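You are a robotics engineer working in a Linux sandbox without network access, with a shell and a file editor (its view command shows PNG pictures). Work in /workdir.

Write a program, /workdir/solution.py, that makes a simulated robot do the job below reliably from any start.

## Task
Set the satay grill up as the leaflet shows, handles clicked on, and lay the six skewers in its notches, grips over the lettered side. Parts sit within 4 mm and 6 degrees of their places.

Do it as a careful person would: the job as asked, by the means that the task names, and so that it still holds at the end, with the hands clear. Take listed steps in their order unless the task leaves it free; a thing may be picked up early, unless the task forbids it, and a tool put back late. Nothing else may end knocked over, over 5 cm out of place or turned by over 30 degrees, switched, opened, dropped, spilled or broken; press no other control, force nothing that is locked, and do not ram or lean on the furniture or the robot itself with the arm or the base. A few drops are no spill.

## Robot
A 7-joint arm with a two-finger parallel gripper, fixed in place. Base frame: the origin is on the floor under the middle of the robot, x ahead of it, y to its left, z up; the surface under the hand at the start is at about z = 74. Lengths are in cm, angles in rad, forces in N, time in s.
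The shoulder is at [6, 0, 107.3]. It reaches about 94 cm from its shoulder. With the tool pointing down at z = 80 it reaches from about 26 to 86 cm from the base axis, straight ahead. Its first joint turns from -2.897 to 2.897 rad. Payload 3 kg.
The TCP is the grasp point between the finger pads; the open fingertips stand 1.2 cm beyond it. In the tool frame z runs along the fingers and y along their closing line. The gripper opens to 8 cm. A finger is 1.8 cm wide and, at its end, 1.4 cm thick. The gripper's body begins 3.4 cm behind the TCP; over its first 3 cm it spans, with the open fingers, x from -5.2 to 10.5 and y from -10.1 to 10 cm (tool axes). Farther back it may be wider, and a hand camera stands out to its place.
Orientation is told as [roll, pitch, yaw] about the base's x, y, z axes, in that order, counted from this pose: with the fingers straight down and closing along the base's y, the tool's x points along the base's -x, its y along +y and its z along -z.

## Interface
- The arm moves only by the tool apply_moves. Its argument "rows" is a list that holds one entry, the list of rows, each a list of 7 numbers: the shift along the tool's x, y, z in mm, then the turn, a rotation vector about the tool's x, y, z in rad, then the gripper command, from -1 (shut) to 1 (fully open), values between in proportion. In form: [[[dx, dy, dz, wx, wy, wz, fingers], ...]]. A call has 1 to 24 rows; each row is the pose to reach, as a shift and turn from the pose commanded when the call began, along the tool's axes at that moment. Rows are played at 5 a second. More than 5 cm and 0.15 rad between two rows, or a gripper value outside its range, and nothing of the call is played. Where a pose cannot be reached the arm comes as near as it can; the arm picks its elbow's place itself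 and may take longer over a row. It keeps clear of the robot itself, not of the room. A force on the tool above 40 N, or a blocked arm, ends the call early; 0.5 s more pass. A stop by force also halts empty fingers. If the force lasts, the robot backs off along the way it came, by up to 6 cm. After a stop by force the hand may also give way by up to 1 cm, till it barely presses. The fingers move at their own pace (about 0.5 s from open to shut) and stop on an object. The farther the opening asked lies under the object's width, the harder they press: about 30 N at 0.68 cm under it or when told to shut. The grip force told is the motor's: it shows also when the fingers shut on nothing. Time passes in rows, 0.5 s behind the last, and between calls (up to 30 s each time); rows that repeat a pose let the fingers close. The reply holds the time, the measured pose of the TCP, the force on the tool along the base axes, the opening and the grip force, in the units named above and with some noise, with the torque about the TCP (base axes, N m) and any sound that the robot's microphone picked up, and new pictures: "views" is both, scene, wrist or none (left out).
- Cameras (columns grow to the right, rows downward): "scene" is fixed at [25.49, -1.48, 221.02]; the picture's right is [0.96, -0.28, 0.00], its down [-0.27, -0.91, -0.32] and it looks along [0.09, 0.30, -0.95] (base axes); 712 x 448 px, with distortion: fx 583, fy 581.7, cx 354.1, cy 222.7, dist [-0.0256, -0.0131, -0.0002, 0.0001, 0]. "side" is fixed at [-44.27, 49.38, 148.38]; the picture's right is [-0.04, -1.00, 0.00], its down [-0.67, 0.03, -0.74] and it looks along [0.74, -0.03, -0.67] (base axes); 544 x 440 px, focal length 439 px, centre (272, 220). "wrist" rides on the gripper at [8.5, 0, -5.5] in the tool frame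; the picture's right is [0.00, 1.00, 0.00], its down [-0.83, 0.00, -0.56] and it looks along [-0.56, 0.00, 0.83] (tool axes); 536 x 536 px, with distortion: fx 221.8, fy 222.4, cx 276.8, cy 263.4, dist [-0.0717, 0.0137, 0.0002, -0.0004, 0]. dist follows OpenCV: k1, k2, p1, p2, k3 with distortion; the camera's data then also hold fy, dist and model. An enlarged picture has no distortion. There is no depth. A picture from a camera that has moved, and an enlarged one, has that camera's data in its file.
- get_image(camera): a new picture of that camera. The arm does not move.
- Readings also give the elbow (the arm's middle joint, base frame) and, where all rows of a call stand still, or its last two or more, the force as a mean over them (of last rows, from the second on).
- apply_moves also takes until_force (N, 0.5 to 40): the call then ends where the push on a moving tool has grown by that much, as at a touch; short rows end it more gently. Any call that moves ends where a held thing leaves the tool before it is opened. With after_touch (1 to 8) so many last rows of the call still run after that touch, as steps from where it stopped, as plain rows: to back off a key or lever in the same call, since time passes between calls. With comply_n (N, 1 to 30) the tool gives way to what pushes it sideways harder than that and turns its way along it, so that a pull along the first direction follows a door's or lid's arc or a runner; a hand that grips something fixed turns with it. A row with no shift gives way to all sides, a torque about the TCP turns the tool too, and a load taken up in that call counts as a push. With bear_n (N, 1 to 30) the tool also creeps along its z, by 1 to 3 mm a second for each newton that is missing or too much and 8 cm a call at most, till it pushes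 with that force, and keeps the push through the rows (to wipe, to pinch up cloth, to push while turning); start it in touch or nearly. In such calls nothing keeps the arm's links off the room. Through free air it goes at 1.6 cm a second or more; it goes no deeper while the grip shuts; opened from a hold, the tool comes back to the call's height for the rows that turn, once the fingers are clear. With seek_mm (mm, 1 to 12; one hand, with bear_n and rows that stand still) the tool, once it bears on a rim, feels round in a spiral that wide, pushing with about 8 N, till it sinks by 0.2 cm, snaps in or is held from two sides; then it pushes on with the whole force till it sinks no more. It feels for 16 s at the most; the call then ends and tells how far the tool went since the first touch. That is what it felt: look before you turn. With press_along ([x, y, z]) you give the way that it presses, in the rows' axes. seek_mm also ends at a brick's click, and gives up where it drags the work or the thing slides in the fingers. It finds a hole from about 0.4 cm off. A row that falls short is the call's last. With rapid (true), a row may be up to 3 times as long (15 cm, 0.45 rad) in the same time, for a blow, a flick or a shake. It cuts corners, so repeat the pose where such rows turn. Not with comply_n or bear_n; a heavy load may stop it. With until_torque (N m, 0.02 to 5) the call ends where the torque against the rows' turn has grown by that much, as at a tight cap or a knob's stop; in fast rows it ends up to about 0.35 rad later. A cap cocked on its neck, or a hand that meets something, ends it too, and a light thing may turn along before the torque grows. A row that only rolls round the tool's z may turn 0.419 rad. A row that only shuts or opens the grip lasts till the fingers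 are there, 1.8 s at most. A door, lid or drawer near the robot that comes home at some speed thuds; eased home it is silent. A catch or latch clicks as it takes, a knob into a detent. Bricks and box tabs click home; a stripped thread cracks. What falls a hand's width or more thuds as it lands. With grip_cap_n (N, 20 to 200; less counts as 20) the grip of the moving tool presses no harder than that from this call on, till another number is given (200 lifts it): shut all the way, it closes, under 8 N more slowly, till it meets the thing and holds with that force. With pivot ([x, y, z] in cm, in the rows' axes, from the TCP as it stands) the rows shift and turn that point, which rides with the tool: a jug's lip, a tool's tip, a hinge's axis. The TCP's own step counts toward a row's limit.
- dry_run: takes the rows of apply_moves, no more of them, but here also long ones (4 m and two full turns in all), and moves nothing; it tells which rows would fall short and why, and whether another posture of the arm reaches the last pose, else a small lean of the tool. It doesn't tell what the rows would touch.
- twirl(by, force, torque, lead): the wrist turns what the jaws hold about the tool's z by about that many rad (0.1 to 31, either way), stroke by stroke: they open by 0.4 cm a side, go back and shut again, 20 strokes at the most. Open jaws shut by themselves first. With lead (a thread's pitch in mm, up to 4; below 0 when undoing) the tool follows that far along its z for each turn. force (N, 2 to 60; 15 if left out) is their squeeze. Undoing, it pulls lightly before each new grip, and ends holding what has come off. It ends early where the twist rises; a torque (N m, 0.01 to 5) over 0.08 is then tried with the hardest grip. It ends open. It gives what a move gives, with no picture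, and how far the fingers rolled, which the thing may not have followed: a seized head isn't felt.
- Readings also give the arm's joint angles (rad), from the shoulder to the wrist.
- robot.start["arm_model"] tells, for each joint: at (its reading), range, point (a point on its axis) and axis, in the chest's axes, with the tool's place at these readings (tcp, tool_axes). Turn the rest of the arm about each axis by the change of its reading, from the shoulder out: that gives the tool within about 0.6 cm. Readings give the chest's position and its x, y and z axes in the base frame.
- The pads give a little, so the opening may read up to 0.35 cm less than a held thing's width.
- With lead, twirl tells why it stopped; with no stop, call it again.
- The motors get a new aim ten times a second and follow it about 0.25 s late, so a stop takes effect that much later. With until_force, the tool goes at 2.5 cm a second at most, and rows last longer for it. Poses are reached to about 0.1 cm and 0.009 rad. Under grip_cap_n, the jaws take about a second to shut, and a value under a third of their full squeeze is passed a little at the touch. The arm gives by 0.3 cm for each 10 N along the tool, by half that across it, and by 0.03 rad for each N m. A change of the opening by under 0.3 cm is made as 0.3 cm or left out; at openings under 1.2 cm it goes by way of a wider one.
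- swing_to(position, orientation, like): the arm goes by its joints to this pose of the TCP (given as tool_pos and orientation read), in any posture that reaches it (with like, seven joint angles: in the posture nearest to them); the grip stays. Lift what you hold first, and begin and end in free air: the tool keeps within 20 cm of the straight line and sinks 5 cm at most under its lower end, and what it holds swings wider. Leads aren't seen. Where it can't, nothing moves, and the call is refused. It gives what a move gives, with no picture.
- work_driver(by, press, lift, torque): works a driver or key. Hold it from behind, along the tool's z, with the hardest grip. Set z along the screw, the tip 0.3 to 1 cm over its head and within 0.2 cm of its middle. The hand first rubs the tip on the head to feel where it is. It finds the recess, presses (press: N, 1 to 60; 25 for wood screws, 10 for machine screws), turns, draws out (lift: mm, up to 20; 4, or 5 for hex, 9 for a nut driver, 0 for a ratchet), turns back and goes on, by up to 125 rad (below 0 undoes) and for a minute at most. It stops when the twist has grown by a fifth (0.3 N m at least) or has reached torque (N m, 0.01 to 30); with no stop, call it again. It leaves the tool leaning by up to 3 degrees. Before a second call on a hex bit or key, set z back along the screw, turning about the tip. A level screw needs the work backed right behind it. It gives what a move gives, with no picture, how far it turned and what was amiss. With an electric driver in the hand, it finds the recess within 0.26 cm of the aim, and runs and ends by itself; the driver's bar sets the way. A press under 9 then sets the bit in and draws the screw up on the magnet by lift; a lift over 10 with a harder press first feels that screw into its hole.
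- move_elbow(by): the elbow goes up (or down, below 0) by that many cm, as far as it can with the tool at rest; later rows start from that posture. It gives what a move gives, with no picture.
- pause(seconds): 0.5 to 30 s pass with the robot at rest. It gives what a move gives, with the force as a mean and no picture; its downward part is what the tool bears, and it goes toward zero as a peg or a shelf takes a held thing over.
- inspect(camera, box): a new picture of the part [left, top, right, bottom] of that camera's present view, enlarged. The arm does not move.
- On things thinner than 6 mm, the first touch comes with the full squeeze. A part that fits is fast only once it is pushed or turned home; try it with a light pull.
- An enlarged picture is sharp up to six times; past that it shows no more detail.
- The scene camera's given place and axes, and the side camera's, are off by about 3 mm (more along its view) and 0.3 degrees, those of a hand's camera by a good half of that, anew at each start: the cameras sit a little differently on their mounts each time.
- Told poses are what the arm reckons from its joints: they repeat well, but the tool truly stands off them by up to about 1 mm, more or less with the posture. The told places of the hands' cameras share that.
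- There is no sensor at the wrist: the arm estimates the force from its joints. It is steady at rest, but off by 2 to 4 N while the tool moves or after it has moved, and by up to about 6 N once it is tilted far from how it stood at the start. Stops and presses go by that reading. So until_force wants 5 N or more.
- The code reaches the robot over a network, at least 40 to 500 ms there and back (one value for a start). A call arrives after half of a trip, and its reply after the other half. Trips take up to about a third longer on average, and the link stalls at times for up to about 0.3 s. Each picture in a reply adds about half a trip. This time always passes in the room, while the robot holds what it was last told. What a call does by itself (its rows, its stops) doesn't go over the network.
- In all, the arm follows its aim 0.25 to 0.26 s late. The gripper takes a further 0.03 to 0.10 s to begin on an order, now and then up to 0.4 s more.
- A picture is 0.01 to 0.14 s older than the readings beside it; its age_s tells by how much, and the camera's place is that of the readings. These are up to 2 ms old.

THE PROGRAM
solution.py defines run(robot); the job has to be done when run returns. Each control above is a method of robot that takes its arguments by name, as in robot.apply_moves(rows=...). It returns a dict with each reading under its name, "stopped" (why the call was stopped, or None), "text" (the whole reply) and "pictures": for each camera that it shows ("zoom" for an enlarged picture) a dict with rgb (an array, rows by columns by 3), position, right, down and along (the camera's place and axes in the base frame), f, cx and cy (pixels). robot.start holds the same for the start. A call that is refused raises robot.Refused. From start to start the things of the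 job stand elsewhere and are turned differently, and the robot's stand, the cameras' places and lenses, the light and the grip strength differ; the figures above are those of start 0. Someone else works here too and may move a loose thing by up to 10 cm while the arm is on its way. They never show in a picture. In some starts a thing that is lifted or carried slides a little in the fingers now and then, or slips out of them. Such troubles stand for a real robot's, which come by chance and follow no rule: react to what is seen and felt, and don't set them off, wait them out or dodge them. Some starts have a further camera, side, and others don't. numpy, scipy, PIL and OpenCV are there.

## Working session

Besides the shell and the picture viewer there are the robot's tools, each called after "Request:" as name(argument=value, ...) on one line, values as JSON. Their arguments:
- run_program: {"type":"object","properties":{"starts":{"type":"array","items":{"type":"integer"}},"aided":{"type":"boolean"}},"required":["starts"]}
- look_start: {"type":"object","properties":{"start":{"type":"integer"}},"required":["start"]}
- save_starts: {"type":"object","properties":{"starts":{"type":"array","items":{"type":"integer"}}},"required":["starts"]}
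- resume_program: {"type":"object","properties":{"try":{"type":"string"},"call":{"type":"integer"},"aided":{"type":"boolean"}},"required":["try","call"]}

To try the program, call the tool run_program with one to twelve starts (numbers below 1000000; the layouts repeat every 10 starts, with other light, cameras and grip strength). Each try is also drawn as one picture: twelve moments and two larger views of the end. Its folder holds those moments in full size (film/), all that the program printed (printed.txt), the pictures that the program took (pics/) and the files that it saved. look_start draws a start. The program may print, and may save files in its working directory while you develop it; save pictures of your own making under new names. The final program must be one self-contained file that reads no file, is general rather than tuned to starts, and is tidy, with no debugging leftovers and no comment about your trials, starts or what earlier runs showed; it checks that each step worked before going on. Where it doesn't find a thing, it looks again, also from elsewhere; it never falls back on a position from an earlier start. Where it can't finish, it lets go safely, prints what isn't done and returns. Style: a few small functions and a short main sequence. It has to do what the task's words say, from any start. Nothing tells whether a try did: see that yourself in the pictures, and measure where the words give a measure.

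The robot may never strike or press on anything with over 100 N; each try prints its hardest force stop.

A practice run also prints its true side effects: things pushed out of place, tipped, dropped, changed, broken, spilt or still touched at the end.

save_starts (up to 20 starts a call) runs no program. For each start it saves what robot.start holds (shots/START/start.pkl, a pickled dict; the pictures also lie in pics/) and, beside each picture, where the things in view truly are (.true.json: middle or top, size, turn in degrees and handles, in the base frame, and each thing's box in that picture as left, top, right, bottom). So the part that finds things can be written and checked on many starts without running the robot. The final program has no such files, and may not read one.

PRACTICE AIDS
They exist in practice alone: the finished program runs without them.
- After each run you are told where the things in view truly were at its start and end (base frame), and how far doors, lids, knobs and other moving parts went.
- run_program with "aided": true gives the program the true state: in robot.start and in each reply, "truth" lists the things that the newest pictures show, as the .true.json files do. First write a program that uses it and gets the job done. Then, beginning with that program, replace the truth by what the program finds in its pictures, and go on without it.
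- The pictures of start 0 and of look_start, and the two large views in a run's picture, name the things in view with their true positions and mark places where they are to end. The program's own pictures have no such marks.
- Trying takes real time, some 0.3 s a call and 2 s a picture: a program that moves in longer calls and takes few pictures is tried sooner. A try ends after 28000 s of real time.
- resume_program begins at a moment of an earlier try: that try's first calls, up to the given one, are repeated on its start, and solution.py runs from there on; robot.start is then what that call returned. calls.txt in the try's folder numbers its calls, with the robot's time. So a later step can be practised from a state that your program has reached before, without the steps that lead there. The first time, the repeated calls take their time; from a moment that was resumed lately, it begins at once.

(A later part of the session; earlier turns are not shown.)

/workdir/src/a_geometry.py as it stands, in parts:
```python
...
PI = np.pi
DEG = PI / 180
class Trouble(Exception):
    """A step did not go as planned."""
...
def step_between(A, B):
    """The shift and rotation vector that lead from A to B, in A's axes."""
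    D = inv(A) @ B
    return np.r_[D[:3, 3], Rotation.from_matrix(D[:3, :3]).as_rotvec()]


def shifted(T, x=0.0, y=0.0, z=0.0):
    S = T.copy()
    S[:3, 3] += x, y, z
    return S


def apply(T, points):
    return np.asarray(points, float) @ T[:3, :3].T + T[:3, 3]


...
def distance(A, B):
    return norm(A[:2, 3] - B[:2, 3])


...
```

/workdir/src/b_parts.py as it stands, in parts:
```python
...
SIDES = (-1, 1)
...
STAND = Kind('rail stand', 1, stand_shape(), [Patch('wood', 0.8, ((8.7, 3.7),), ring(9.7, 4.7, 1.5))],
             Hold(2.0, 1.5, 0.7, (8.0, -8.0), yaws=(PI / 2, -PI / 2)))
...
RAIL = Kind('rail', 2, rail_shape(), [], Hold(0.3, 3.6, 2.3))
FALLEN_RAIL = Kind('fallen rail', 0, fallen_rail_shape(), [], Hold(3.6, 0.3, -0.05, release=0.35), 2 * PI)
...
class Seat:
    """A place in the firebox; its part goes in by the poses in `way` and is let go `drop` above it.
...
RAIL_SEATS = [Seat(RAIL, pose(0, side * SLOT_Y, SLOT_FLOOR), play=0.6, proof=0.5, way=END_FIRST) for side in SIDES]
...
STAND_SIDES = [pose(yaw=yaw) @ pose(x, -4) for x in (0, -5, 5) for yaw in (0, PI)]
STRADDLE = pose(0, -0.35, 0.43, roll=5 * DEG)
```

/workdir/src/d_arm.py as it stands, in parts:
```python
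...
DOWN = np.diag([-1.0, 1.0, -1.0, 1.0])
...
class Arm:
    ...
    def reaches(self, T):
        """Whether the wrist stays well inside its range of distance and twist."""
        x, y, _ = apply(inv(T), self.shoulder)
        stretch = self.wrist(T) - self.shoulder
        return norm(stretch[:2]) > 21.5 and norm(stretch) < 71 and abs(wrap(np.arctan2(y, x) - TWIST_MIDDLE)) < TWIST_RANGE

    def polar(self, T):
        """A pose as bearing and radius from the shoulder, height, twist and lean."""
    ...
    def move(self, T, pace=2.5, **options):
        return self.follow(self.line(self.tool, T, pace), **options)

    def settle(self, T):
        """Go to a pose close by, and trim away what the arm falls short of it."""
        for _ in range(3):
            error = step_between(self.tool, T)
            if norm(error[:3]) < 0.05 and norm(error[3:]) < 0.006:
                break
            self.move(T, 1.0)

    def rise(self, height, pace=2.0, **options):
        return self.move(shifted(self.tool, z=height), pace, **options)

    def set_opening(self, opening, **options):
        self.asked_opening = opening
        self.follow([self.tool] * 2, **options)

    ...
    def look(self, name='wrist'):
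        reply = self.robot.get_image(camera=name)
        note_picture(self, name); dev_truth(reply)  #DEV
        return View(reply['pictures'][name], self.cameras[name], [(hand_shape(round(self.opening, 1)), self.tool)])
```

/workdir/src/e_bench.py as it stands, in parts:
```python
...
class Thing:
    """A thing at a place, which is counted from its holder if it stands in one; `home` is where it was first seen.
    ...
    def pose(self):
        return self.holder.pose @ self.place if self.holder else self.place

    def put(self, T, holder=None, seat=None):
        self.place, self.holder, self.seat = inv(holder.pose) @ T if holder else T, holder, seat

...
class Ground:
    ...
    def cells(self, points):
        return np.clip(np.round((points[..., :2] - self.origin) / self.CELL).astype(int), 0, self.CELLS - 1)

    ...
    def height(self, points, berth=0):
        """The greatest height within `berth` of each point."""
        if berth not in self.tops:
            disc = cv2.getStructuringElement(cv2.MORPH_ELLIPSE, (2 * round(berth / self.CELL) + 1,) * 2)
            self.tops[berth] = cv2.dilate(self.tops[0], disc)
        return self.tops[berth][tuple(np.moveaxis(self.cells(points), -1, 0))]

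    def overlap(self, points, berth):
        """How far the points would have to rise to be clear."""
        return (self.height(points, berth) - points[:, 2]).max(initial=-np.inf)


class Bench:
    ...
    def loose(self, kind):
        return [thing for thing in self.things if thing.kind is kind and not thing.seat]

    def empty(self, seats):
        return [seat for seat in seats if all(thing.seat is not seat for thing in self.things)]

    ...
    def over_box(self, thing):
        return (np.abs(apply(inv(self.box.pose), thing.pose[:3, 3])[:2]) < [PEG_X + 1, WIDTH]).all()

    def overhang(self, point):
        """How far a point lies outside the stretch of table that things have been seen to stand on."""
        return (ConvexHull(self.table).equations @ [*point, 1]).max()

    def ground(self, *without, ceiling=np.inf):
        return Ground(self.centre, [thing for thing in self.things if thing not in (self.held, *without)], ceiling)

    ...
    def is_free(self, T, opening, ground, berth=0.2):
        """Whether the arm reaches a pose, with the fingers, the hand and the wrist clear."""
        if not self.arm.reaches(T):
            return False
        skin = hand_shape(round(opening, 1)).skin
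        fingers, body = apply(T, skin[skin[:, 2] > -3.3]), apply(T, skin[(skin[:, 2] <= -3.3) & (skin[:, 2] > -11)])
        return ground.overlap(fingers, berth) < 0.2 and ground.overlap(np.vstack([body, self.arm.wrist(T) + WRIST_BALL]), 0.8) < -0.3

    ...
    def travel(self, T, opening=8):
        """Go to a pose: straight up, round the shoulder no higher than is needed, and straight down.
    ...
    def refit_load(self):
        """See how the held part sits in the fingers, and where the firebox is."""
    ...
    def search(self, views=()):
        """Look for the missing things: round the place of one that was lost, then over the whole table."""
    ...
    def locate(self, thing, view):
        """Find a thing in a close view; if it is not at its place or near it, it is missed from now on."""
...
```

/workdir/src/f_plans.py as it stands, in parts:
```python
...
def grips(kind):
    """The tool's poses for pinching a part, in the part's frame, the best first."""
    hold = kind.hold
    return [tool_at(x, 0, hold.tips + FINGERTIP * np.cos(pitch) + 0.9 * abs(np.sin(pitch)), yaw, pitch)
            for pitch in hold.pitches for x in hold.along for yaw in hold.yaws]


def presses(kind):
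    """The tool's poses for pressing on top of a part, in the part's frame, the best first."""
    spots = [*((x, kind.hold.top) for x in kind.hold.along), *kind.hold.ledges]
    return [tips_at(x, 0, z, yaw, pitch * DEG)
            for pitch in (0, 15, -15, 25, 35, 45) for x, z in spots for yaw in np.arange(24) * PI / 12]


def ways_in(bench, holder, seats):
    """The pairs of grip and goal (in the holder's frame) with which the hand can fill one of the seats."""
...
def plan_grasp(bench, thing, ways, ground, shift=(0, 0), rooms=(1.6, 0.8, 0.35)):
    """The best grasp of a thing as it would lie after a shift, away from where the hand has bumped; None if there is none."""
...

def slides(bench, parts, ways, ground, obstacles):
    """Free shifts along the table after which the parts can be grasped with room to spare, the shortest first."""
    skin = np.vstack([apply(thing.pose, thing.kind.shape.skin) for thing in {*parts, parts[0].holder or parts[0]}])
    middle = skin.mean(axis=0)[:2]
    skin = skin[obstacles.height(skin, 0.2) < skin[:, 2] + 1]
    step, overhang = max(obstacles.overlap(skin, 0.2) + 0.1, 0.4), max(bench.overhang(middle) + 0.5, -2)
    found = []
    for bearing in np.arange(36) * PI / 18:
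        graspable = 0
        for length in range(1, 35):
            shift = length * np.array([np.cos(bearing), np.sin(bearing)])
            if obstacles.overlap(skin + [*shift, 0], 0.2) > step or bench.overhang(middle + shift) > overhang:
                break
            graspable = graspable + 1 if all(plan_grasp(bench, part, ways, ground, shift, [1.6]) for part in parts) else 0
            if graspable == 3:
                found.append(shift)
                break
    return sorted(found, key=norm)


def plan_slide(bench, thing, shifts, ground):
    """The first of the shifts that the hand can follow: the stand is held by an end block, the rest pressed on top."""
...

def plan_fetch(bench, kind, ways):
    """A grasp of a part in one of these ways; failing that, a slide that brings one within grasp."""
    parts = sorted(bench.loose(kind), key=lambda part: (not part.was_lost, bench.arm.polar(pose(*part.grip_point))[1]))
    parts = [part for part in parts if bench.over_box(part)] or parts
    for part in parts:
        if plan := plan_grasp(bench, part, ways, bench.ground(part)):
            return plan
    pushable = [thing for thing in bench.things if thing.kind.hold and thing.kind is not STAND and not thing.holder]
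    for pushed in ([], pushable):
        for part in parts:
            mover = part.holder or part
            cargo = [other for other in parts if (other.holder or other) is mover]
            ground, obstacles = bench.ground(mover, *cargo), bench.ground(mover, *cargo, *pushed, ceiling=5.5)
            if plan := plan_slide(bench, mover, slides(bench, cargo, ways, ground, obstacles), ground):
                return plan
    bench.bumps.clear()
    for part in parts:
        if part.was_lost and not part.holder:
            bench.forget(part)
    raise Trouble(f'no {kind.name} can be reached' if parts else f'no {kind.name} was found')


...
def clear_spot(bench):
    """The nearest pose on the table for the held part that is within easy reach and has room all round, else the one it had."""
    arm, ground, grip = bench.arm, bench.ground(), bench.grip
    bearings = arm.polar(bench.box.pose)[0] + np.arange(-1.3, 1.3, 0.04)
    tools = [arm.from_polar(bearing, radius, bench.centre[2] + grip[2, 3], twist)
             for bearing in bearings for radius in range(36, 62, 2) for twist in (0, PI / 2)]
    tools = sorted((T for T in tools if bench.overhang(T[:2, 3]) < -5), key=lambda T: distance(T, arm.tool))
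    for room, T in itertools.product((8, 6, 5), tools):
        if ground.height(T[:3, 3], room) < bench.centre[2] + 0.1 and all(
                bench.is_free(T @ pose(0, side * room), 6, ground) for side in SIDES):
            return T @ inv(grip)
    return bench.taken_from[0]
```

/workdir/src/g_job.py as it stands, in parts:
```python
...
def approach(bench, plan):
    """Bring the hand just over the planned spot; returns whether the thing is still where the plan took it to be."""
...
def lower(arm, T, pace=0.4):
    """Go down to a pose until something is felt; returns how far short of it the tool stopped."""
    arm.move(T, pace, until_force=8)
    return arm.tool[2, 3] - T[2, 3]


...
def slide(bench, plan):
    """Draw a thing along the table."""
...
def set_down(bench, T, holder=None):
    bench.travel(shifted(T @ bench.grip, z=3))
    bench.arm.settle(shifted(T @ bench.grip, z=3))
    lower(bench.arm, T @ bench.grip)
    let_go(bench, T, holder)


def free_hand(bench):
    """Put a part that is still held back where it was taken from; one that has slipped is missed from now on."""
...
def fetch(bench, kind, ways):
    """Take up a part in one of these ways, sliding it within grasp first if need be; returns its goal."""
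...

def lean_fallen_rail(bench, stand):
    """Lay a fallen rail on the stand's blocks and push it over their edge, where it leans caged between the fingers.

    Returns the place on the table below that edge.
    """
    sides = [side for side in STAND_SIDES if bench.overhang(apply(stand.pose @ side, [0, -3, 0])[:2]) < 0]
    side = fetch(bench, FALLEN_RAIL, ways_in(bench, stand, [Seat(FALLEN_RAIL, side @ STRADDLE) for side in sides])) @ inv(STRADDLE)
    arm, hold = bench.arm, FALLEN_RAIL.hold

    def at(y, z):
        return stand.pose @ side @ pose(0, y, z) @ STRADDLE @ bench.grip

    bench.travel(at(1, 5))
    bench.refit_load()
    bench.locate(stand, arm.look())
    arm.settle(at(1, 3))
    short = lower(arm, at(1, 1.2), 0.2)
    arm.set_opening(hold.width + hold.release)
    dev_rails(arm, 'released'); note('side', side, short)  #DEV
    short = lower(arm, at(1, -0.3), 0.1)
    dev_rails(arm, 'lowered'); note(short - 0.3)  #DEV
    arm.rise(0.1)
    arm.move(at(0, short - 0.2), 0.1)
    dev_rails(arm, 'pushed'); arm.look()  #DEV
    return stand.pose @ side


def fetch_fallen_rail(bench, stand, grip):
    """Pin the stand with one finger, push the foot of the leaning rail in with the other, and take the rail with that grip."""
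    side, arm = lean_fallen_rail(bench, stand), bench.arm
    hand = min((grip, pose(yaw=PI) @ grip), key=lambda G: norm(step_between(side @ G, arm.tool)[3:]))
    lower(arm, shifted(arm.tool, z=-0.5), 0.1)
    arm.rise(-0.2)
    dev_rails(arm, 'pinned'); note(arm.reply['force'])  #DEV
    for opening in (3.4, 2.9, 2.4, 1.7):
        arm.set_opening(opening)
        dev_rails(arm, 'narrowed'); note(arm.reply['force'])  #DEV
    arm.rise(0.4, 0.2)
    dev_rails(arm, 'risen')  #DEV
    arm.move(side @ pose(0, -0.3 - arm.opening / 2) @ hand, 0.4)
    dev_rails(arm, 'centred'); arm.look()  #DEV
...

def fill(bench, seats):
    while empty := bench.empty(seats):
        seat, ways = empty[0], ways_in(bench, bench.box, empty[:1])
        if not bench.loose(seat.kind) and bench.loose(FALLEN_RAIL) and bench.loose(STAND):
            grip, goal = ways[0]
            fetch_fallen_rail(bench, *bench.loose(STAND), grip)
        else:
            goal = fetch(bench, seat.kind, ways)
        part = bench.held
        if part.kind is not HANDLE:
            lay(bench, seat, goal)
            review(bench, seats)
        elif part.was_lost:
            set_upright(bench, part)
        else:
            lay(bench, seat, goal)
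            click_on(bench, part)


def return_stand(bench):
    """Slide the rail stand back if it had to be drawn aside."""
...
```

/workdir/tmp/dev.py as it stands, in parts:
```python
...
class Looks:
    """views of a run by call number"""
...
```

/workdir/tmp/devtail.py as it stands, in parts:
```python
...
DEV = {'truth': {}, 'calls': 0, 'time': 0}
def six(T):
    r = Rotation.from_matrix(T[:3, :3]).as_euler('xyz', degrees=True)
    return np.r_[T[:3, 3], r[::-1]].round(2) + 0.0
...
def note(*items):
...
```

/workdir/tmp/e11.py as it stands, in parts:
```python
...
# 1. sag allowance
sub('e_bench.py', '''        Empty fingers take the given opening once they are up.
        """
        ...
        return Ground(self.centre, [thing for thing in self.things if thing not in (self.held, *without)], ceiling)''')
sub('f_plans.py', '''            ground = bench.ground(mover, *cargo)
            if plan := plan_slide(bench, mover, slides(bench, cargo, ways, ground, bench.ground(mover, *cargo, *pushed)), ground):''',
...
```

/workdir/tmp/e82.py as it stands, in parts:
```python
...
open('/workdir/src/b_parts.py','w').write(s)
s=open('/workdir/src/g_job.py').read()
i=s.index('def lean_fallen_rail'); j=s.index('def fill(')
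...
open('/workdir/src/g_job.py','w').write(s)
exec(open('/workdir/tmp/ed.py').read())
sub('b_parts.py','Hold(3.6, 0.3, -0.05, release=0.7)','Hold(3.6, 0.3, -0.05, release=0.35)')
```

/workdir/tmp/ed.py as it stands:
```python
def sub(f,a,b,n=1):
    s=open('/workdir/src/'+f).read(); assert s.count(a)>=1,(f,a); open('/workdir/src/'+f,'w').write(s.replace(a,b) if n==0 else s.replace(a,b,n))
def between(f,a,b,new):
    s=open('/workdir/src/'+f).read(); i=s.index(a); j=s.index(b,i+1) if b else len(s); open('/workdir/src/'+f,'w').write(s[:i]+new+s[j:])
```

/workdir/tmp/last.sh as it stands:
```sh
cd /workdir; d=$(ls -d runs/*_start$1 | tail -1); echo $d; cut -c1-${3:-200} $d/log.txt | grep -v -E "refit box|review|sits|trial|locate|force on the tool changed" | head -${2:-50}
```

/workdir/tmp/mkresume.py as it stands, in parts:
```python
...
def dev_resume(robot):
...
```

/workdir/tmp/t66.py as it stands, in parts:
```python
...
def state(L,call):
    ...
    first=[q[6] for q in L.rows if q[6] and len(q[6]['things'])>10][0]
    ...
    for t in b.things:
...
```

Request:
resume_program(try="068_start319", call=387, aided=true)

```text
start 319: the program ran to its end; ended at 869 s after 112 calls; force stops 0; side effects: none; picture: runs/075_start319/film.png
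truly, at the start (base frame, cm): grill firebox middle [39.6, 45.7, 79.1], turned 137.0 degrees; fire grate middle [15.9, 58.4, 76.2], turned 41.0 degrees; charcoal log middle [-11.6, 60.9, 75.7], turned 38.0 degrees; charcoal log middle [-1.9, 75.0, 75.7], turned 41.0 degrees; charcoal log middle [35.2, 78.9, 75.7], turned 78.0 degrees; charcoal log middle [17.1, 80.9, 75.7], turned -49.0 degrees; notched rail middle [23.8, 24.9, 76.3], turned -44.0 degrees; notched rail middle [26.9, 28.0, 76.3], turned -44.0 degrees; shrimp skewer middle [46.9, 5.8, 75.5], turned 45.0 degrees; vegetable skewer middle [61.2, 20.3, 75.6], turned 45.0 degrees; shrimp skewer middle [50.5, 9.4, 75.5], turned 45.0 degrees; shrimp skewer middle [54.0, 13.0, 75.5], turned 45.0 degrees; vegetable skewer middle [75.8, 29.5, 74.9], turned 101.0 degrees; shrimp skewer middle [57.6, 16.7, 75.5], turned 45.0 degrees; grill handle middle [6.2, 63.3, 75.2], turned 143.0 degrees; grill handle middle [21.5, 41.7, 75.2], turned -137.0 degrees
truly, at the end (base frame, cm): grill firebox middle [39.6, 45.7, 79.1], turned 137.0 degrees; fire grate middle [39.7, 45.7, 80.4], turned 137.0 degrees; charcoal log middle [46.4, 39.2, 80.5], turned -43.0 degrees; charcoal log middle [32.9, 52.2, 80.5], turned 137.0 degrees; charcoal log middle [36.6, 48.4, 80.5], turned 136.0 degrees; charcoal log middle [42.3, 43.1, 80.5], turned 137.0 degrees; notched rail middle [43.9, 50.4, 84.0], turned -43.0 degrees; notched rail middle [28.9, 30.1, 74.1], turned -43.0 degrees; shrimp skewer middle [46.9, 5.8, 75.5], turned 45.0 degrees; vegetable skewer middle [61.2, 20.3, 75.6], turned 45.0 degrees; shrimp skewer middle [50.5, 9.4, 75.5], turned 45.0 degrees; shrimp skewer middle [54.0, 13.0, 75.5], turned 45.0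 degrees; vegetable skewer middle [75.8, 29.5, 74.9], turned 101.0 degrees; shrimp skewer middle [57.6, 16.7, 75.5], turned 45.0 degrees; grill handle middle [51.4, 34.5, 81.7], turned -44.0 degrees; grill handle middle [27.7, 56.9, 81.7], turned -43.0 degrees
```

```bash
sh /workdir/tmp/last.sh 319 80 330 | grep -v -E "pinch|load"
```

```text
runs/075_start319
[0 0s] PLAN fallen rail [14.7 46.17 74.06 136.88 -0.11 0.] grip [0. 0. 1.15 0. 0. 0.] 5.200 None
[19 760s] side [0. -4. 0. 0. 0. 0.] 0.091
[20 764s] -0.149
[33 777s] TRIAL A [[(37, 1.2)], (1.68, 0.0, '', [(83, 1.8)]), (1.68, 0.3, '', [(73, 1.8)]), (0.27, 32.8, '', [(90, 1.8)])]
[39 786s] PLAN fallen rail [14.7 46.17 74.06 136.88 -0.11 0.] grip [0. 0. 1.15 0. 0. 0.] 5.200 None
[58 807s] side [0. -4. 0. 0. 0. 0.] 0.115
[59 811s] -0.155
[69 820s] TRIAL B [[(38, 1.2)], (1.72, 0.1, '', [(66, 1.7)]), (1.72, 0.1, '', [(72, 1.8)]), (0.27, 32.7, '', [(90, 1.8)])]
[75 830s] PLAN fallen rail [14.7 46.17 74.06 136.88 -0.11 0.] grip [0. 0. 1.15 0. 0. 0.] 5.200 None
[94 851s] side [0. -4. 0. 0. 0. 0.] 0.097
[95 856s] -0.123
[106 866s] reply stopped in row 1: the held thing left the tool; the commanded pose is now the measured one at [28.45 29.36 76.54 -43.12 0.4 175.42] off [-0.01 0.06 -0.25 0.01 -0. -0.01] F [-1.2, -0.7, 1.7] q [0.97 0.3 -0.03 2.73 0.13 0.2 -1.58]
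[111 868s] TRIAL C [[(37, 1.2)], (3.35, 0.1, '', [(37, 1.2)]), (2.85, 0.1, '', [(34, 1.1)]), (2.42, 1.5, '', [(38, 1.2)]), (1.76, 3.4, '', [(36, 1.2)]), (1.68, 0.1, '', [(0, 0.1)]), (0.0, 25.6, '', [(0, 0.1)])]
[111 868s] STOPPED failed
```

```bash
cd /workdir; cat > tmp/e83.py <<'EOF'
s=open('/workdir/src/g_job.py').read()
i=s.index('def lean_fallen_rail'); j=s.index('def fill(')
s=s[:i]+'''def lean_fallen_rail(bench, stand):
    """Lay a fallen rail on the stand's blocks and push it over their edge, where it leans caged between the fingers.

    Returns the place on the table below that edge.
    """
    sides = [side for side in STAND_SIDES if bench.overhang(apply(stand.pose @ side, [0, -3, 0])[:2]) < 0]
    side = fetch(bench, FALLEN_RAIL, ways_in(bench, stand, [Seat(FALLEN_RAIL, side @ STRADDLE) for side in sides])) @ inv(STRADDLE)
    arm, hold = bench.arm, FALLEN_RAIL.hold

    def at(y, z):
        return stand.pose @ side @ pose(0, y, z) @ STRADDLE @ bench.grip

    bench.travel(at(1, 5))
    bench.refit_load()
    bench.locate(stand, arm.look())
    arm.settle(at(1, 3))
    lower(arm, at(1, 1.2), 0.2)
    arm.set_opening(hold.width + hold.release)
    dev_rails(arm, 'released'); note('side', side)  #DEV
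    touch = lower(arm, at(1, -0.3), 0.1) - 0.3
    arm.rise(0.1)
    arm.move(at(0, touch + 0.1), 0.1)
    dev_rails(arm, 'pushed'); note(touch)  #DEV
    return stand.pose @ side


def fetch_fallen_rail(bench, stand, grip):
    """Pin the stand with one finger, push the foot of the leaning rail in with the other, and take the rail with that grip."""
    side, arm = lean_fallen_rail(bench, stand), bench.arm
    hand = min((grip, pose(yaw=PI) @ grip), key=lambda G: norm(step_between(side @ G, arm.tool)[3:]))
    lower(arm, shifted(arm.tool, z=-0.5), 0.1)
    arm.rise(-0.2)
    arm.set_opening(1.7, grip_cap_n=20)
    dev_rails(arm, 'narrowed'); note(arm.reply['force'])  #DEV
    arm.rise(0.4, 0.2)
    arm.move(side @ pose(0, -0.9) @ hand, 0.4)
    dev_rails(arm, 'centred')  #DEV
    arm.set_opening(0, grip_cap_n=RAIL.hold.force)
    dev_rails(arm, 'pinched')  #DEV
    if not arm.grips(RAIL.hold.width):
        raise Trouble('the fallen rail did not come upright')
    bench.held.kind, bench.grip, bench.taken_from = RAIL, grip, (arm.tool @ inv(grip), None)
    note('STOOD UP', arm.opening, arm.reply['finger_force'], bench.grip)  #DEV


'''+s[j:]
open('/workdir/src/g_job.py','w').write(s)
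EOF
python tmp/e83.py
cat > tmp/x17.py <<'EOF'
def dev_rails(arm, tag):
    r = arm.robot.get_image(camera='side' if 'side' in arm.robot.start['pictures'] else 'scene'); DEV['calls'] += 1
    DEV.setdefault('out', []).append((tag[:4], arm.opening, [(90 - t['tilt'], round(t['centre'][2] - 74, 1)) for t in r['truth'] if 'rail' in t['name'] and t['centre'][2] < 82]))
def trial(bench):
    arm = bench.arm; grip = ways_in(bench, bench.box, bench.empty(RAIL_SEATS)[:1])[0][0]
    stand, = bench.loose(STAND); DEV['out'] = []
    try: fetch_fallen_rail(bench, stand, grip)
    finally: note('TRIAL', DEV['out'])
    rail = bench.held
    T = DEV['spot'] @ pose(0, -1.6, 0.15, roll=-22 * DEG)
    if norm(step_between(T @ bench.grip, arm.tool)[3:]) > 2: bench.grip = pose(yaw=PI) @ bench.grip
    bench.travel(shifted(T @ bench.grip, z=3)); lower(arm, T @ bench.grip); arm.set_opening(6); arm.rise(5)
    rail.kind = FALLEN_RAIL; rail.put(DEV['spot']); bench.held = None
    return_stand(bench)
def run(robot):
    bench = dev_resume(robot); arm = bench.arm; arm.asked_opening = 8
    try:
        free_hand(bench); bench.search(); DEV['spot'] = bench.loose(FALLEN_RAIL)[0].pose
        for v in range(7): trial(bench)
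    except Trouble as t: note('STOPPED', t)
EOF
python tmp/mkresume.py 068_start319 30 tmp/x17.py
```

```text
(no output)
```

Request:
resume_program(try="068_start319", call=387, aided=true)

```text
start 319: the program ran to its end; ended at 834 s after 80 calls; force stops 0; side effects: none; picture: runs/076_start319/film.png
truly, at the start (base frame, cm): grill firebox middle [39.6, 45.7, 79.1], turned 137.0 degrees; fire grate middle [15.9, 58.4, 76.2], turned 41.0 degrees; charcoal log middle [-11.6, 60.9, 75.7], turned 38.0 degrees; charcoal log middle [-1.9, 75.0, 75.7], turned 41.0 degrees; charcoal log middle [35.2, 78.9, 75.7], turned 78.0 degrees; charcoal log middle [17.1, 80.9, 75.7], turned -49.0 degrees; notched rail middle [23.8, 24.9, 76.3], turned -44.0 degrees; notched rail middle [26.9, 28.0, 76.3], turned -44.0 degrees; shrimp skewer middle [46.9, 5.8, 75.5], turned 45.0 degrees; vegetable skewer middle [61.2, 20.3, 75.6], turned 45.0 degrees; shrimp skewer middle [50.5, 9.4, 75.5], turned 45.0 degrees; shrimp skewer middle [54.0, 13.0, 75.5], turned 45.0 degrees; vegetable skewer middle [75.8, 29.5, 74.9], turned 101.0 degrees; shrimp skewer middle [57.6, 16.7, 75.5], turned 45.0 degrees; grill handle middle [6.2, 63.3, 75.2], turned 143.0 degrees; grill handle middle [21.5, 41.7, 75.2], turned -137.0 degrees
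truly, at the end (base frame, cm): grill firebox middle [39.6, 45.7, 79.1], turned 137.0 degrees; fire grate middle [39.7, 45.7, 80.4], turned 137.0 degrees; charcoal log middle [46.4, 39.2, 80.5], turned -43.0 degrees; charcoal log middle [32.9, 52.2, 80.5], turned 137.0 degrees; charcoal log middle [36.6, 48.4, 80.5], turned 136.0 degrees; charcoal log middle [42.3, 43.1, 80.5], turned 137.0 degrees; notched rail middle [43.9, 50.4, 84.0], turned -43.0 degrees; notched rail middle [14.9, 46.3, 74.1], turned -43.0 degrees; shrimp skewer middle [46.9, 5.8, 75.5], turned 45.0 degrees; vegetable skewer middle [61.2, 20.3, 75.6], turned 45.0 degrees; shrimp skewer middle [50.5, 9.4, 75.5], turned 45.0 degrees; shrimp skewer middle [54.0, 13.0, 75.5], turned 45.0 degrees; vegetable skewer middle [75.8, 29.5, 74.9], turned 101.0 degrees; shrimp skewer middle [57.6, 16.7, 75.5], turned 45.0 degrees; grill handle middle [51.4, 34.5, 81.7], turned -44.0 degrees; grill handle middle [27.7, 56.9, 81.7], turned -43.0 degrees
```

```bash
sh /workdir/tmp/last.sh 319 120 260 | grep -E "TRIAL|STOPPED|reply|side|stand"
```

```text
[22 762s] side [0. -4. 0. 0. 0. 0.]
[35 779s] TRIAL [('rele', 3.94, [(0, 1.8)]), ('push', 3.98, [(0, 1.9)]), ('narr', 1.72, [(90, 1.8)]), ('cent', 1.72, [(90, 1.8)]), ('pinc', 0.27, [(90, 1.8)])]
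[60 808s] side [0. -4. 0. 0. 0. 0.]
[73 824s] TRIAL [('rele', 3.94, [(0, 1.8)]), ('push', 3.94, [(37, 1.2)]), ('narr', 1.76, [(61, 1.6)]), ('cent', 1.72, [(75, 1.8)]), ('pinc', 0.27, [(90, 1.8)])]
[79 834s] TRIAL []
[79 834s] STOPPED the place for the next part is out of reach
```

```bash
cd /workdir; cat tmp/t66.py | head -30; cat > tmp/t71.py <<'EOF'
exec(open('/workdir/tmp/t66.py').read().split("rng=np")[0])
import glob
for d in sorted(glob.glob('/workdir/runs/064_*'))+sorted(glob.glob('/workdir/runs/060_*')):
    name=os.path.basename(d); L=Looks(name)
    rows=[(c,r) for c,r in zip(L.calls,L.rows) if r[6] and r[6]['held'] is not None and r[6]['things'][r[6]['held']][0]=='rail']
    if not rows: continue
    b,first=state(L,rows[-1][0]); b.held=None
    b.things=[t for t in b.things if t.kind is not RAIL or t.seat]
    stand,=b.loose(STAND); g=b.ground(); out=[]
    for side in STAND_SIDES:
        ov=b.overhang(apply(stand.pose@side,[0,-3,0])[:2])
        Ts=[stand.pose@side@STRADDLE@G for G in grips(FALLEN_RAIL)]
        out.append(f"{ov:5.1f}{''.join('F' if b.is_free(shifted(T,z=.05),3.95,g,0) else 'r' if b.arm.reaches(T) else '-' for T in Ts)}")
    print(name,' '.join(out),'moved',round(distance(stand.pose,np.array([P for n,P,h in first['things'] if n=='rail stand'][0])),1))
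EOF
python tmp/t71.py
```

```text
exec(open('/workdir/tmp/dev.py').read())
import re
def state(L,call):
    b,v=replay(L,[c for c in L.calls if c<=call and L.rows[L.calls.index(c)][1]=='wrist'][-1]); b.missing=[]; b.held=None
    first=[q[6] for q in L.rows if q[6] and len(q[6]['things'])>10][0]
    b.table=[c[:2] for n,P,h in first['things'] if h is None for c in apply(np.array(P),KINDS[n].shape.solids[0].corners)]
    for t in b.things:
        if t.holder is b.box: t.seat=min((s for s in SEATS if s.kind is t.kind), key=lambda s: distance(s.place, t.place))
    return b,first
rng=np.random.default_rng(1); res={}
for s in map(int,sys.argv[1:]):
    L=Looks(f'060_start{s}')
    plans=[(int(m.group(1)),m.group(2)) for l in open(L.dir+'/log.txt') for m in [re.match(r'\[(\d+) \d+s\] PLAN ([a-z ]+) \[.*None',l)] if m]
    for name,seats in (('handle',HANDLE_SEATS),('grate',GRATE_SEATS),('log',LOG_SEATS),('shrimp skewer',SKEWER_SEATS)):
        call=[c for c,n in plans if n==name][-1]+4
        b,first=state(L,call); kind=KINDS[name]
        if not b.loose(kind): print('skip',s,name); continue
        part=b.loose(kind)[0]; ways=ways_in(b,b.box,b.empty(seats)[:1]); low=b.ground(part,*b.loose(BOARD),ceiling=5.5)
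        homes=[np.array(P) for n,P,h in first['things'] if n.split()[-1]==name.split()[-1]]
        for mode in ('moved','dropped'):
            n=0
            while n<8:
                H=homes[rng.integers(len(homes))]
                if mode=='moved':
                    a=rng.uniform(0,2*PI); r=rng.uniform(4,10); T=pose(H[0,3]+r*np.cos(a),H[1,3]+r*np.sin(a),0,heading(H)+rng.normal()*0.3)
                else:
                    k=rng.uniform(0.3,1); T=pose(*((1-k)*H[:2,3]+k*b.box.pose[:2,3]+rng.normal(size=2)*6),0,rng.uniform(0,2*PI))
                T=b.at_rest(kind,T); skin=apply(T,kind.shape.skin)
                if low.overlap(skin,0.2)>0.1 or b.overhang(T[:2,3])>(3 if mode=='moved' else -2): 
                    if rng.random()<0.01: n+=1
064_start152  -9.7r-   4.3-F  -9.2r-   3.8-F -10.1F-   4.7-- moved 26.0
064_start153 -10.9r-   3.1-F -10.5r-   2.8-F -11.2F-   3.5-F moved 17.0
064_start154  -9.1rr   4.9FF  -8.7rr   4.5--  -9.4rr   5.2FF moved 3.9
064_start155 -13.7r-   0.2-F -14.0r-   0.5-F -13.4F-   0.0-F moved 21.1
064_start156 -14.9r-  -0.9-F -14.9r-  -0.9-F -14.7F-  -0.9-F moved 20.0
064_start157  -7.8rr   6.2FF  -7.8FF   6.1-F  -7.9rr   6.2FF moved 6.8
064_start159 -11.1FF   2.9-- -11.1FF   2.9-- -11.1FF   2.9-- moved 0.2
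064_start160 -11.2F-   2.7-F -11.6r-   3.1-F -10.9F-   2.4-F moved 21.9
064_start161 -11.1FF   2.9-F -11.2rr   2.9-F -11.1F-   2.8FF moved 21.0
064_start169 -11.1FF   2.9-- -11.0FF   2.9-- -11.1FF   3.0-- moved 0.1
064_start170 -11.0F-   3.0-F -11.3r-   3.3-F -10.7F-   2.6-F moved 22.0
060_start140 -11.1F-   2.9-F -11.5r-   3.3-F -10.7F-   2.5-F moved 22.2
060_start141 -11.1FF   2.9-F -11.1rr   2.9-F -11.1F-   2.9FF moved 21.0
060_start142  -9.7r-   4.2-F  -9.3r-   3.7-F -10.2F-   4.7-- moved 25.9
060_start143 -10.8r-   3.1-F -10.4r-   2.8-F -11.2F-   3.5-F moved 17.0
060_start144  -9.1rr   4.9FF  -8.7rr   4.5--  -9.4rr   5.3FF moved 3.9
060_start145 -13.7r-   0.3-F -13.8r-   0.5-F -13.4F-   0.2-F moved 21.0
060_start146 -14.8r-  -0.8-F -14.8r-  -0.8-F -14.7F-  -0.8-F moved 19.9
060_start147  -7.8rr   6.2FF  -7.7FF   6.2-F  -7.8rr   6.3FF moved 7.0
060_start148  -8.3r-   5.6-F  -7.7r-   5.0-F  -8.9F-   6.2-F moved 18.9
060_start149 -11.2FF   2.8-- -11.2FF   2.9-- -11.1FF   2.8-- moved 0.2
060_start150 -11.1F-   2.9-F -11.5r-   3.2-F -10.7F-   2.5-F moved 22.0
060_start151 -11.1FF   2.9-F -11.1rr   2.9-F -11.1F-   2.9FF moved 21.0
```

```bash
cd /workdir; cat > tmp/e84.py <<'EOF'
exec(open('/workdir/tmp/ed.py').read())
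sub('e_bench.py','''        """The greatest height within `berth` of each point."""
        if berth not in self.tops:
            disc = cv2.getStructuringElement(cv2.MORPH_ELLIPSE, (2 * round(berth / self.CELL) + 1,) * 2)
            self.tops[berth] = cv2.dilate(self.tops[0], disc)
''','''        """The greatest height within `berth` of each point; a berth below zero pares the things down instead."""
        if berth not in self.tops:
            disc = cv2.getStructuringElement(cv2.MORPH_ELLIPSE, (2 * round(abs(berth) / self.CELL) + 1,) * 2)
            self.tops[berth] = (cv2.dilate if berth > 0 else cv2.erode)(self.tops[0], disc)
''')
sub('f_plans.py','def slides(bench, parts, ways, ground, obstacles):','def slides(bench, parts, ways, ground, obstacles, berth):')
sub('f_plans.py','if obstacles.overlap(skin + [*shift, 0], 0.2) > step','if obstacles.overlap(skin + [*shift, 0], berth) > step')
s=open('/workdir/src/f_plans.py').read()
i=s.index('def plan_fetch'); j=s.index('    bench.bumps.clear()')
s=s[:i]+'''def plan_clearing(bench, parts, ways):
    """A slide that brings one of the parts within grasp; if need be it pushes small things aside, or brushes along the rest."""
    pushable = [thing for thing in bench.things if thing.kind.hold and thing.kind is not STAND and not thing.holder]
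    for (pushed, berth), part in itertools.product((([], 0.2), (pushable, 0.2), (pushable, -0.4)), parts):
        mover = part.holder or part
        cargo = [other for other in parts if (other.holder or other) is mover]
        ground, obstacles = bench.ground(mover, *cargo), bench.ground(mover, *cargo, *pushed, ceiling=5.5)
        if plan := plan_slide(bench, mover, slides(bench, cargo, ways, ground, obstacles, berth), ground):
            return plan
    return None


def plan_fetch(bench, kind, ways):
    """A grasp of a part in one of these ways; failing that, a slide that brings one within grasp."""
    parts = sorted(bench.loose(kind), key=lambda part: (not part.was_lost, bench.arm.polar(pose(*part.grip_point))[1]))
    parts = [part for part in parts if bench.over_box(part)] or parts
    for part in parts:
        if plan := plan_grasp(bench, part, ways, bench.ground(part)):
            return plan
    if plan := plan_clearing(bench, parts, ways):
        return plan
'''+s[j:]
open('/workdir/src/f_plans.py','w').write(s)
sub('g_job.py','''def lean_fallen_rail(bench, stand):''','''def ways_to_straddle(bench, stand):
    """The ways to hold a fallen rail over a side of the stand, which is slid first if the hand has no room there."""
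    for _ in range(3):
        seats = [Seat(FALLEN_RAIL, side @ STRADDLE) for side in STAND_SIDES
                 if bench.overhang(apply(stand.pose @ side, [0, -3, 0])[:2]) < 0]
        with suppress(Trouble):
            return ways_in(bench, stand, seats)
        imagined = [Thing(FALLEN_RAIL, seat.place, stand) for seat in seats[:1]]
        plan = plan_clearing(bench, imagined, [(grip, None) for grip in grips(FALLEN_RAIL)])
        note('MAKE ROOM', plan and plan.shift)  #DEV
        if plan and approach(bench, plan):
            slide(bench, plan)
    raise Trouble('there is no room to stand the fallen rail up')


def lean_fallen_rail(bench, stand):''')
sub('g_job.py','''    sides = [side for side in STAND_SIDES if bench.overhang(apply(stand.pose @ side, [0, -3, 0])[:2]) < 0]
    side = fetch(bench, FALLEN_RAIL, ways_in(bench, stand, [Seat(FALLEN_RAIL, side @ STRADDLE) for side in sides])) @ inv(STRADDLE)
''','''    side = fetch(bench, FALLEN_RAIL, ways_to_straddle(bench, stand)) @ inv(STRADDLE)
''')
EOF
python tmp/e84.py
cat > tmp/t72.py <<'EOF'
exec(open('/workdir/tmp/t66.py').read().split("rng=np")[0])
import glob,time
for d in sorted(glob.glob('/workdir/runs/060_*')):
    name=os.path.basename(d); L=Looks(name)
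    rows=[(c,r) for c,r in zip(L.calls,L.rows) if r[6] and r[6]['held'] is not None and r[6]['things'][r[6]['held']][0]=='rail']
    b,first=state(L,rows[-1][0]); b.held=None
    b.things=[t for t in b.things if t.kind is not RAIL or t.seat]
    stand,=b.loose(STAND); out=[]
    seats=[Seat(FALLEN_RAIL, side @ STRADDLE) for side in STAND_SIDES if b.overhang(apply(stand.pose @ side, [0, -3, 0])[:2]) < 0]
    t=time.time(); plan=plan_clearing(b,[Thing(FALLEN_RAIL,seats[0].place,stand)],[(g,None) for g in grips(FALLEN_RAIL)]); out.append((plan and plan.shift.round(1),round(time.time()-t)))
    try: ways=ways_in(b,stand,seats)
    except Trouble: ways=[(g,None) for g in grips(FALLEN_RAIL)]
    for y,yaw in ((-1.85,0),(-2.5,PI),(-5,0),(-7,0.1)):
        r=Thing(FALLEN_RAIL,stand.pose@STAND_SIDES[0]@pose(0,y,0,yaw)); b.things.append(r); t=time.time()
        try: p=plan_fetch(b,FALLEN_RAIL,ways); out.append(('grasp' if p.shift is None else round(norm(p.shift)),round(time.time()-t)))
        except Trouble as e: out.append(('NO',round(time.time()-t)))
        b.things=[q for q in b.things if q is not r]
    print(name,out)
EOF
python tmp/t72.py
```

```text
060_start140 [(array([-1.5,  2.6]), 0), (13, 0), ('NO', 0), (6, 0), (8, 0)]
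060_start141 [(array([1. , 2.8]), 0), (13, 0), (10, 0), ('grasp', 0), (3, 0)]
060_start142 [(array([-1.5,  2.6]), 0), (6, 0), ('NO', 0), (4, 0), (4, 0)]
060_start143 [(array([1. , 2.8]), 0), (10, 0), ('NO', 0), (9, 0), (9, 0)]
060_start144 [(array([-3.9,  0.7]), 0), (25, 0), (25, 0), (25, 1), ('NO', 1)]
060_start145 [(array([-3.8, -1.4]), 0), ('NO', 0), ('NO', 0), (9, 0), (9, 0)]
060_start146 [(array([-3.9,  0.7]), 0), (13, 0), ('NO', 0), (9, 0), (9, 0)]
060_start147 [(array([-17.4,  20.7]), 0), (27, 0), (27, 0), (27, 0), ('NO', 1)]
060_start148 [(array([1. , 2.8]), 0), (6, 0), ('NO', 0), (5, 0), (4, 0)]
060_start149 [(array([-2.8,  1. ]), 0), (27, 0), (26, 0), (23, 0), (23, 0)]
060_start150 [(array([-1.5,  2.6]), 0), (10, 0), ('NO', 0), (6, 0), (8, 0)]
060_start151 [(array([1. , 2.8]), 0), (13, 0), (11, 0), ('grasp', 0), (3, 0)]
```

```bash
cd /workdir; cat > tmp/e85.py <<'EOF'
exec(open('/workdir/tmp/ed.py').read())
sub('f_plans.py','''    for room, T in itertools.product((8, 6, 5), tools):
        if ground.height(T[:3, 3], room) < bench.centre[2] + 0.1 and all(
                bench.is_free(T @ pose(0, side * room), 6, ground) for side in SIDES):
            return T @ inv(grip)
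''','''    tools = [T for T in tools if ground.overlap(apply(T @ inv(grip), bench.held.kind.shape.skin), 1.0) < 0.4]
    for room, T in itertools.product((8, 6, 5), tools):
        if ground.height(T[:3, 3], room) < bench.centre[2] + 0.1 and all(
                bench.is_free(T @ offset, 6, ground) for offset in (pose(0, -room), pose(0, room), pose(yaw=PI))):
            return T @ inv(grip)
''')
sub('g_job.py','''def lean_fallen_rail(bench, stand):''','''def fetch_or_turn(bench, kind, ways):
    """Take up a part in one of these ways, after putting it down elsewhere if the hand cannot turn far enough for that."""
    for _ in range(3):
        goal = fetch(bench, kind, ways + [(grip, None) for grip in grips(kind)])
        if goal is not None:
            return goal
        note('TURN')  #DEV
        set_down(bench, clear_spot(bench))
    raise Trouble(f'the {kind.name} lies the wrong way round')


def lean_fallen_rail(bench, stand):''')
sub('g_job.py','side = fetch(bench, FALLEN_RAIL, ways_to_straddle','side = fetch_or_turn(bench, FALLEN_RAIL, ways_to_straddle')
EOF
python tmp/e85.py
cat > tmp/t72.py <<'EOF'
exec(open('/workdir/tmp/t66.py').read().split("rng=np")[0])
import glob,time
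for d in sorted(glob.glob('/workdir/runs/060_*'))[:10]:
    name=os.path.basename(d); L=Looks(name)
    rows=[(c,r) for c,r in zip(L.calls,L.rows) if r[6] and r[6]['held'] is not None and r[6]['things'][r[6]['held']][0]=='rail']
    b,first=state(L,rows[-1][0]); b.held=None
    b.things=[t for t in b.things if t.kind is not RAIL or t.seat]
    stand,=b.loose(STAND); out=[]; any_=[(g,None) for g in grips(FALLEN_RAIL)]
    for _ in range(2):
        seats=[Seat(FALLEN_RAIL, side @ STRADDLE) for side in STAND_SIDES if b.overhang(apply(stand.pose @ side, [0, -3, 0])[:2]) < 0]
        try: ways=ways_in(b,stand,seats)
        except Trouble: stand.put(shifted(stand.pose,*plan_clearing(b,[Thing(FALLEN_RAIL,seats[0].place,stand)],any_).shift)); out.append('room')
    for y,yaw in ((-1.85,0),(-1.85,PI),(-2.5,PI),(-4,PI),(-4,0),(10,0),(10,PI)):
        r=Thing(FALLEN_RAIL,stand.pose@STAND_SIDES[0]@pose(0,y,0,yaw)); b.things.append(r); o=[]
        try:
            for _ in range(4):
                p=plan_fetch(b,FALLEN_RAIL,ways+any_)
                if p.shift is not None: r.put(shifted(r.pose,*p.shift)); o.append(f's{norm(p.shift):.0f}')
                elif p.goal is None:
                    b.held,b.grip,b.taken_from=r,p.grip,(r.pose,None); T=clear_spot(b); o.append(f't{distance(T,r.pose):.0f}'); r.put(T); b.held=None
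                else: o.append('ok'); break
        except Trouble as e: o.append('NO')
        out.append('+'.join(o))
        b.things=[q for q in b.things if q is not r]
    print(name,out)
EOF
python tmp/t72.py
```

```text
060_start140 ['s13+ok', 's13+t7+ok', 's13+t6+ok', 's13+t7+ok', 's6+ok', 's13+ok', 's13+t33+ok']
060_start141 ['s13+ok', 's13+ok', 's10+ok', 'ok', 'ok', 'NO', 'NO']
060_start142 ['s6+ok', 's6+t10+ok', 's5+t11+ok', 's4+t11+ok', 's4+ok', 's13+ok', 's13+t22+ok']
060_start143 ['s10+ok', 's10+t0+t0+t0', 's13+t0+t0+t0', 's13+t0+t0+t0', 's13+ok', 's13+ok', 's13+t0+t0+t0']
060_start144 ['room', 's19+ok', 's19+ok', 's19+ok', 's22+ok', 's22+ok', 'NO', 'NO']
060_start145 ['NO', 's13+t0+t0+t0', 's13+t0+t0+t0', 's9+t0+t0+t0', 's9+ok', 'NO', 'NO']
060_start146 ['s13+ok', 's13+ok', 'NO', 's13+ok', 's13+ok', 'NO', 'NO']
060_start147 ['s27+ok', 's27+ok', 's27+ok', 's26+ok', 's26+ok', 'NO', 'NO']
060_start148 ['s6+ok', 's6+t0+t0+t0', 's6+t0+t0+t0', 's5+t0+t0+t0', 's5+ok', 's13+ok', 's13+t0+t0+t0']
060_start149 ['s27+ok', 's27+ok', 's26+ok', 's23+ok', 's23+ok', 'NO', 'NO']
```

```bash
cd /workdir; cat > tmp/t73.py <<'EOF'
exec(open('/workdir/tmp/t66.py').read().split("rng=np")[0])
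ims=[]
for name in ('060_start143','060_start145','060_start148'):
    L=Looks(name)
    rows=[(c,r) for c,r in zip(L.calls,L.rows) if r[6] and r[6]['held'] is not None and r[6]['things'][r[6]['held']][0]=='rail']
    b,first=state(L,rows[-1][0]); b.held=None
    b.things=[t for t in b.things if t.kind is not RAIL or t.seat]
    g=b.ground(); im=np.clip((g.tops[0]-74)*40+40*(g.tops[0]>74.2),0,200).astype(np.uint8); im=cv2.cvtColor(im,cv2.COLOR_GRAY2BGR)
    c=lambda p: tuple(int(v) for v in g.cells(np.array(p))[::-1])
    H=ConvexHull(b.table); cv2.polylines(im,[np.array([c(H.points[i]) for i in H.vertices])],True,(0,255,0))
    for r in (36,60): cv2.circle(im,c(b.arm.shoulder),r*5,(0,0,255))
    ims.append(im[::-1,::-1][100:750,100:700])
cv2.imwrite('/workdir/tmp/a.png',cv2.resize(np.hstack(ims),None,fx=.7,fy=.7,interpolation=cv2.INTER_AREA))
EOF
python tmp/t73.py
```

```text
(no output)
```

View /workdir/tmp/a.png

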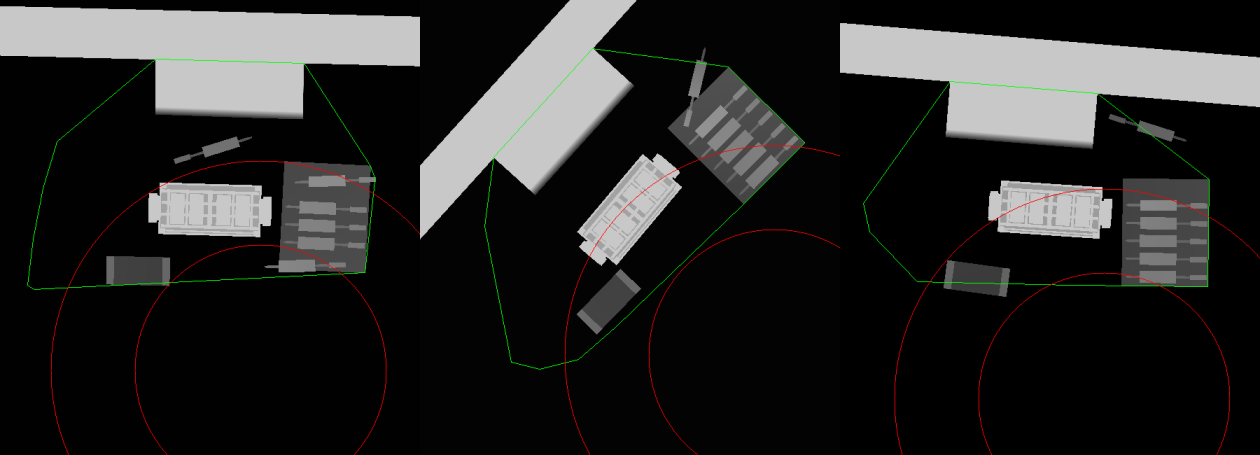

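```bash
cd /workdir; sed -i 's/for radius in range(36, 62, 2)/for radius in range(36, 72, 2)/' src/f_plans.py; time python tmp/t72.py
```

```text
060_start140 ['s13+ok', 's13+t13+ok', 's13+t15+ok', 's13+t14+ok', 's6+ok', 's13+ok', 's13+t35+ok']
060_start141 ['s13+ok', 's13+ok', 's10+ok', 'ok', 'ok', 'NO', 'NO']
060_start142 ['s6+ok', 's6+t19+ok', 's5+t20+ok', 's4+t21+ok', 's4+ok', 's13+ok', 's13+t33+ok']
060_start143 ['s10+ok', 's10+t15+ok', 's13+t15+ok', 's13+t16+ok', 's13+ok', 's13+ok', 's13+t30+ok']
060_start144 ['room', 's19+ok', 's19+ok', 's19+ok', 's22+ok', 's22+ok', 'NO', 'NO']
060_start145 ['NO', 's13+t10+ok', 's13+t10+ok', 's9+t6+ok', 's9+ok', 'NO', 'NO']
060_start146 ['s13+ok', 's13+ok', 'NO', 's13+ok', 's13+ok', 'NO', 'NO']
060_start147 ['s27+ok', 's27+ok', 's27+ok', 's26+ok', 's26+ok', 'NO', 'NO']
060_start148 ['s6+ok', 's6+t11+ok', 's6+t11+ok', 's5+t11+ok', 's5+ok', 's13+ok', 's13+t21+ok']
060_start149 ['s27+ok', 's27+ok', 's26+ok', 's23+ok', 's23+ok', 'NO', 'NO']
real	0m36.552s
user	0m35.769s
sys	0m0.952s
```

```bash
cd /workdir; cat > tmp/t74.py <<'EOF'
exec(open('/workdir/tmp/t66.py').read().split("rng=np")[0])
for name,y,yaw in (('060_start145',-1.85,0),('060_start146',-2.5,PI)):
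    L=Looks(name)
    rows=[(c,r) for c,r in zip(L.calls,L.rows) if r[6] and r[6]['held'] is not None and r[6]['things'][r[6]['held']][0]=='rail']
    b,first=state(L,rows[-1][0]); b.held=None
    b.things=[t for t in b.things if t.kind is not RAIL or t.seat]
    stand,=b.loose(STAND); any_=[(g,None) for g in grips(FALLEN_RAIL)]
    r=Thing(FALLEN_RAIL,stand.pose@STAND_SIDES[0]@pose(0,y,0,yaw)); b.things.append(r)
    g,o=b.ground(r),b.ground(r,ceiling=5.5)
    print(name,'holds',[six(G@DOWN)[3:5] for G in presses(FALLEN_RAIL) if b.is_free(r.pose@G,0,g)][:12])
    for berth in (0.2,-0.4): print([(inv(r.pose)[:2,:2]@s).round(1) for s in slides(b,[r],any_,g,o,berth)])
    print(six(inv(r.pose)@b.box.pose))
EOF
python tmp/t74.py
```

```text
060_start145 holds [array([-165.,    0.]), array([-135.,    0.]), array([-120.,    0.]), array([180.,  15.]), array([-165.,  -15.]), array([-150.,  -15.]), array([-135.,  -15.]), array([-120.,  -15.]), array([ 0., 25.]), array([15., 25.]), array([30., 25.]), array([45., 25.])]
[]
[]
[ -23.03   -8.18   -0.03 -175.93   -0.17   -0.03]
060_start146 holds [array([30.,  0.]), array([60.,  0.]), array([ 30., -15.]), array([ 45., -15.]), array([ 60., -15.]), array([165.,  25.]), array([180.,  25.]), array([-165.,   25.]), array([-150.,   25.]), array([-135.,   25.]), array([-120.,   25.]), array([-105.,   25.])]
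[]
[]
[22.59  8.45  0.04  4.43 -0.21  0.  ]
```

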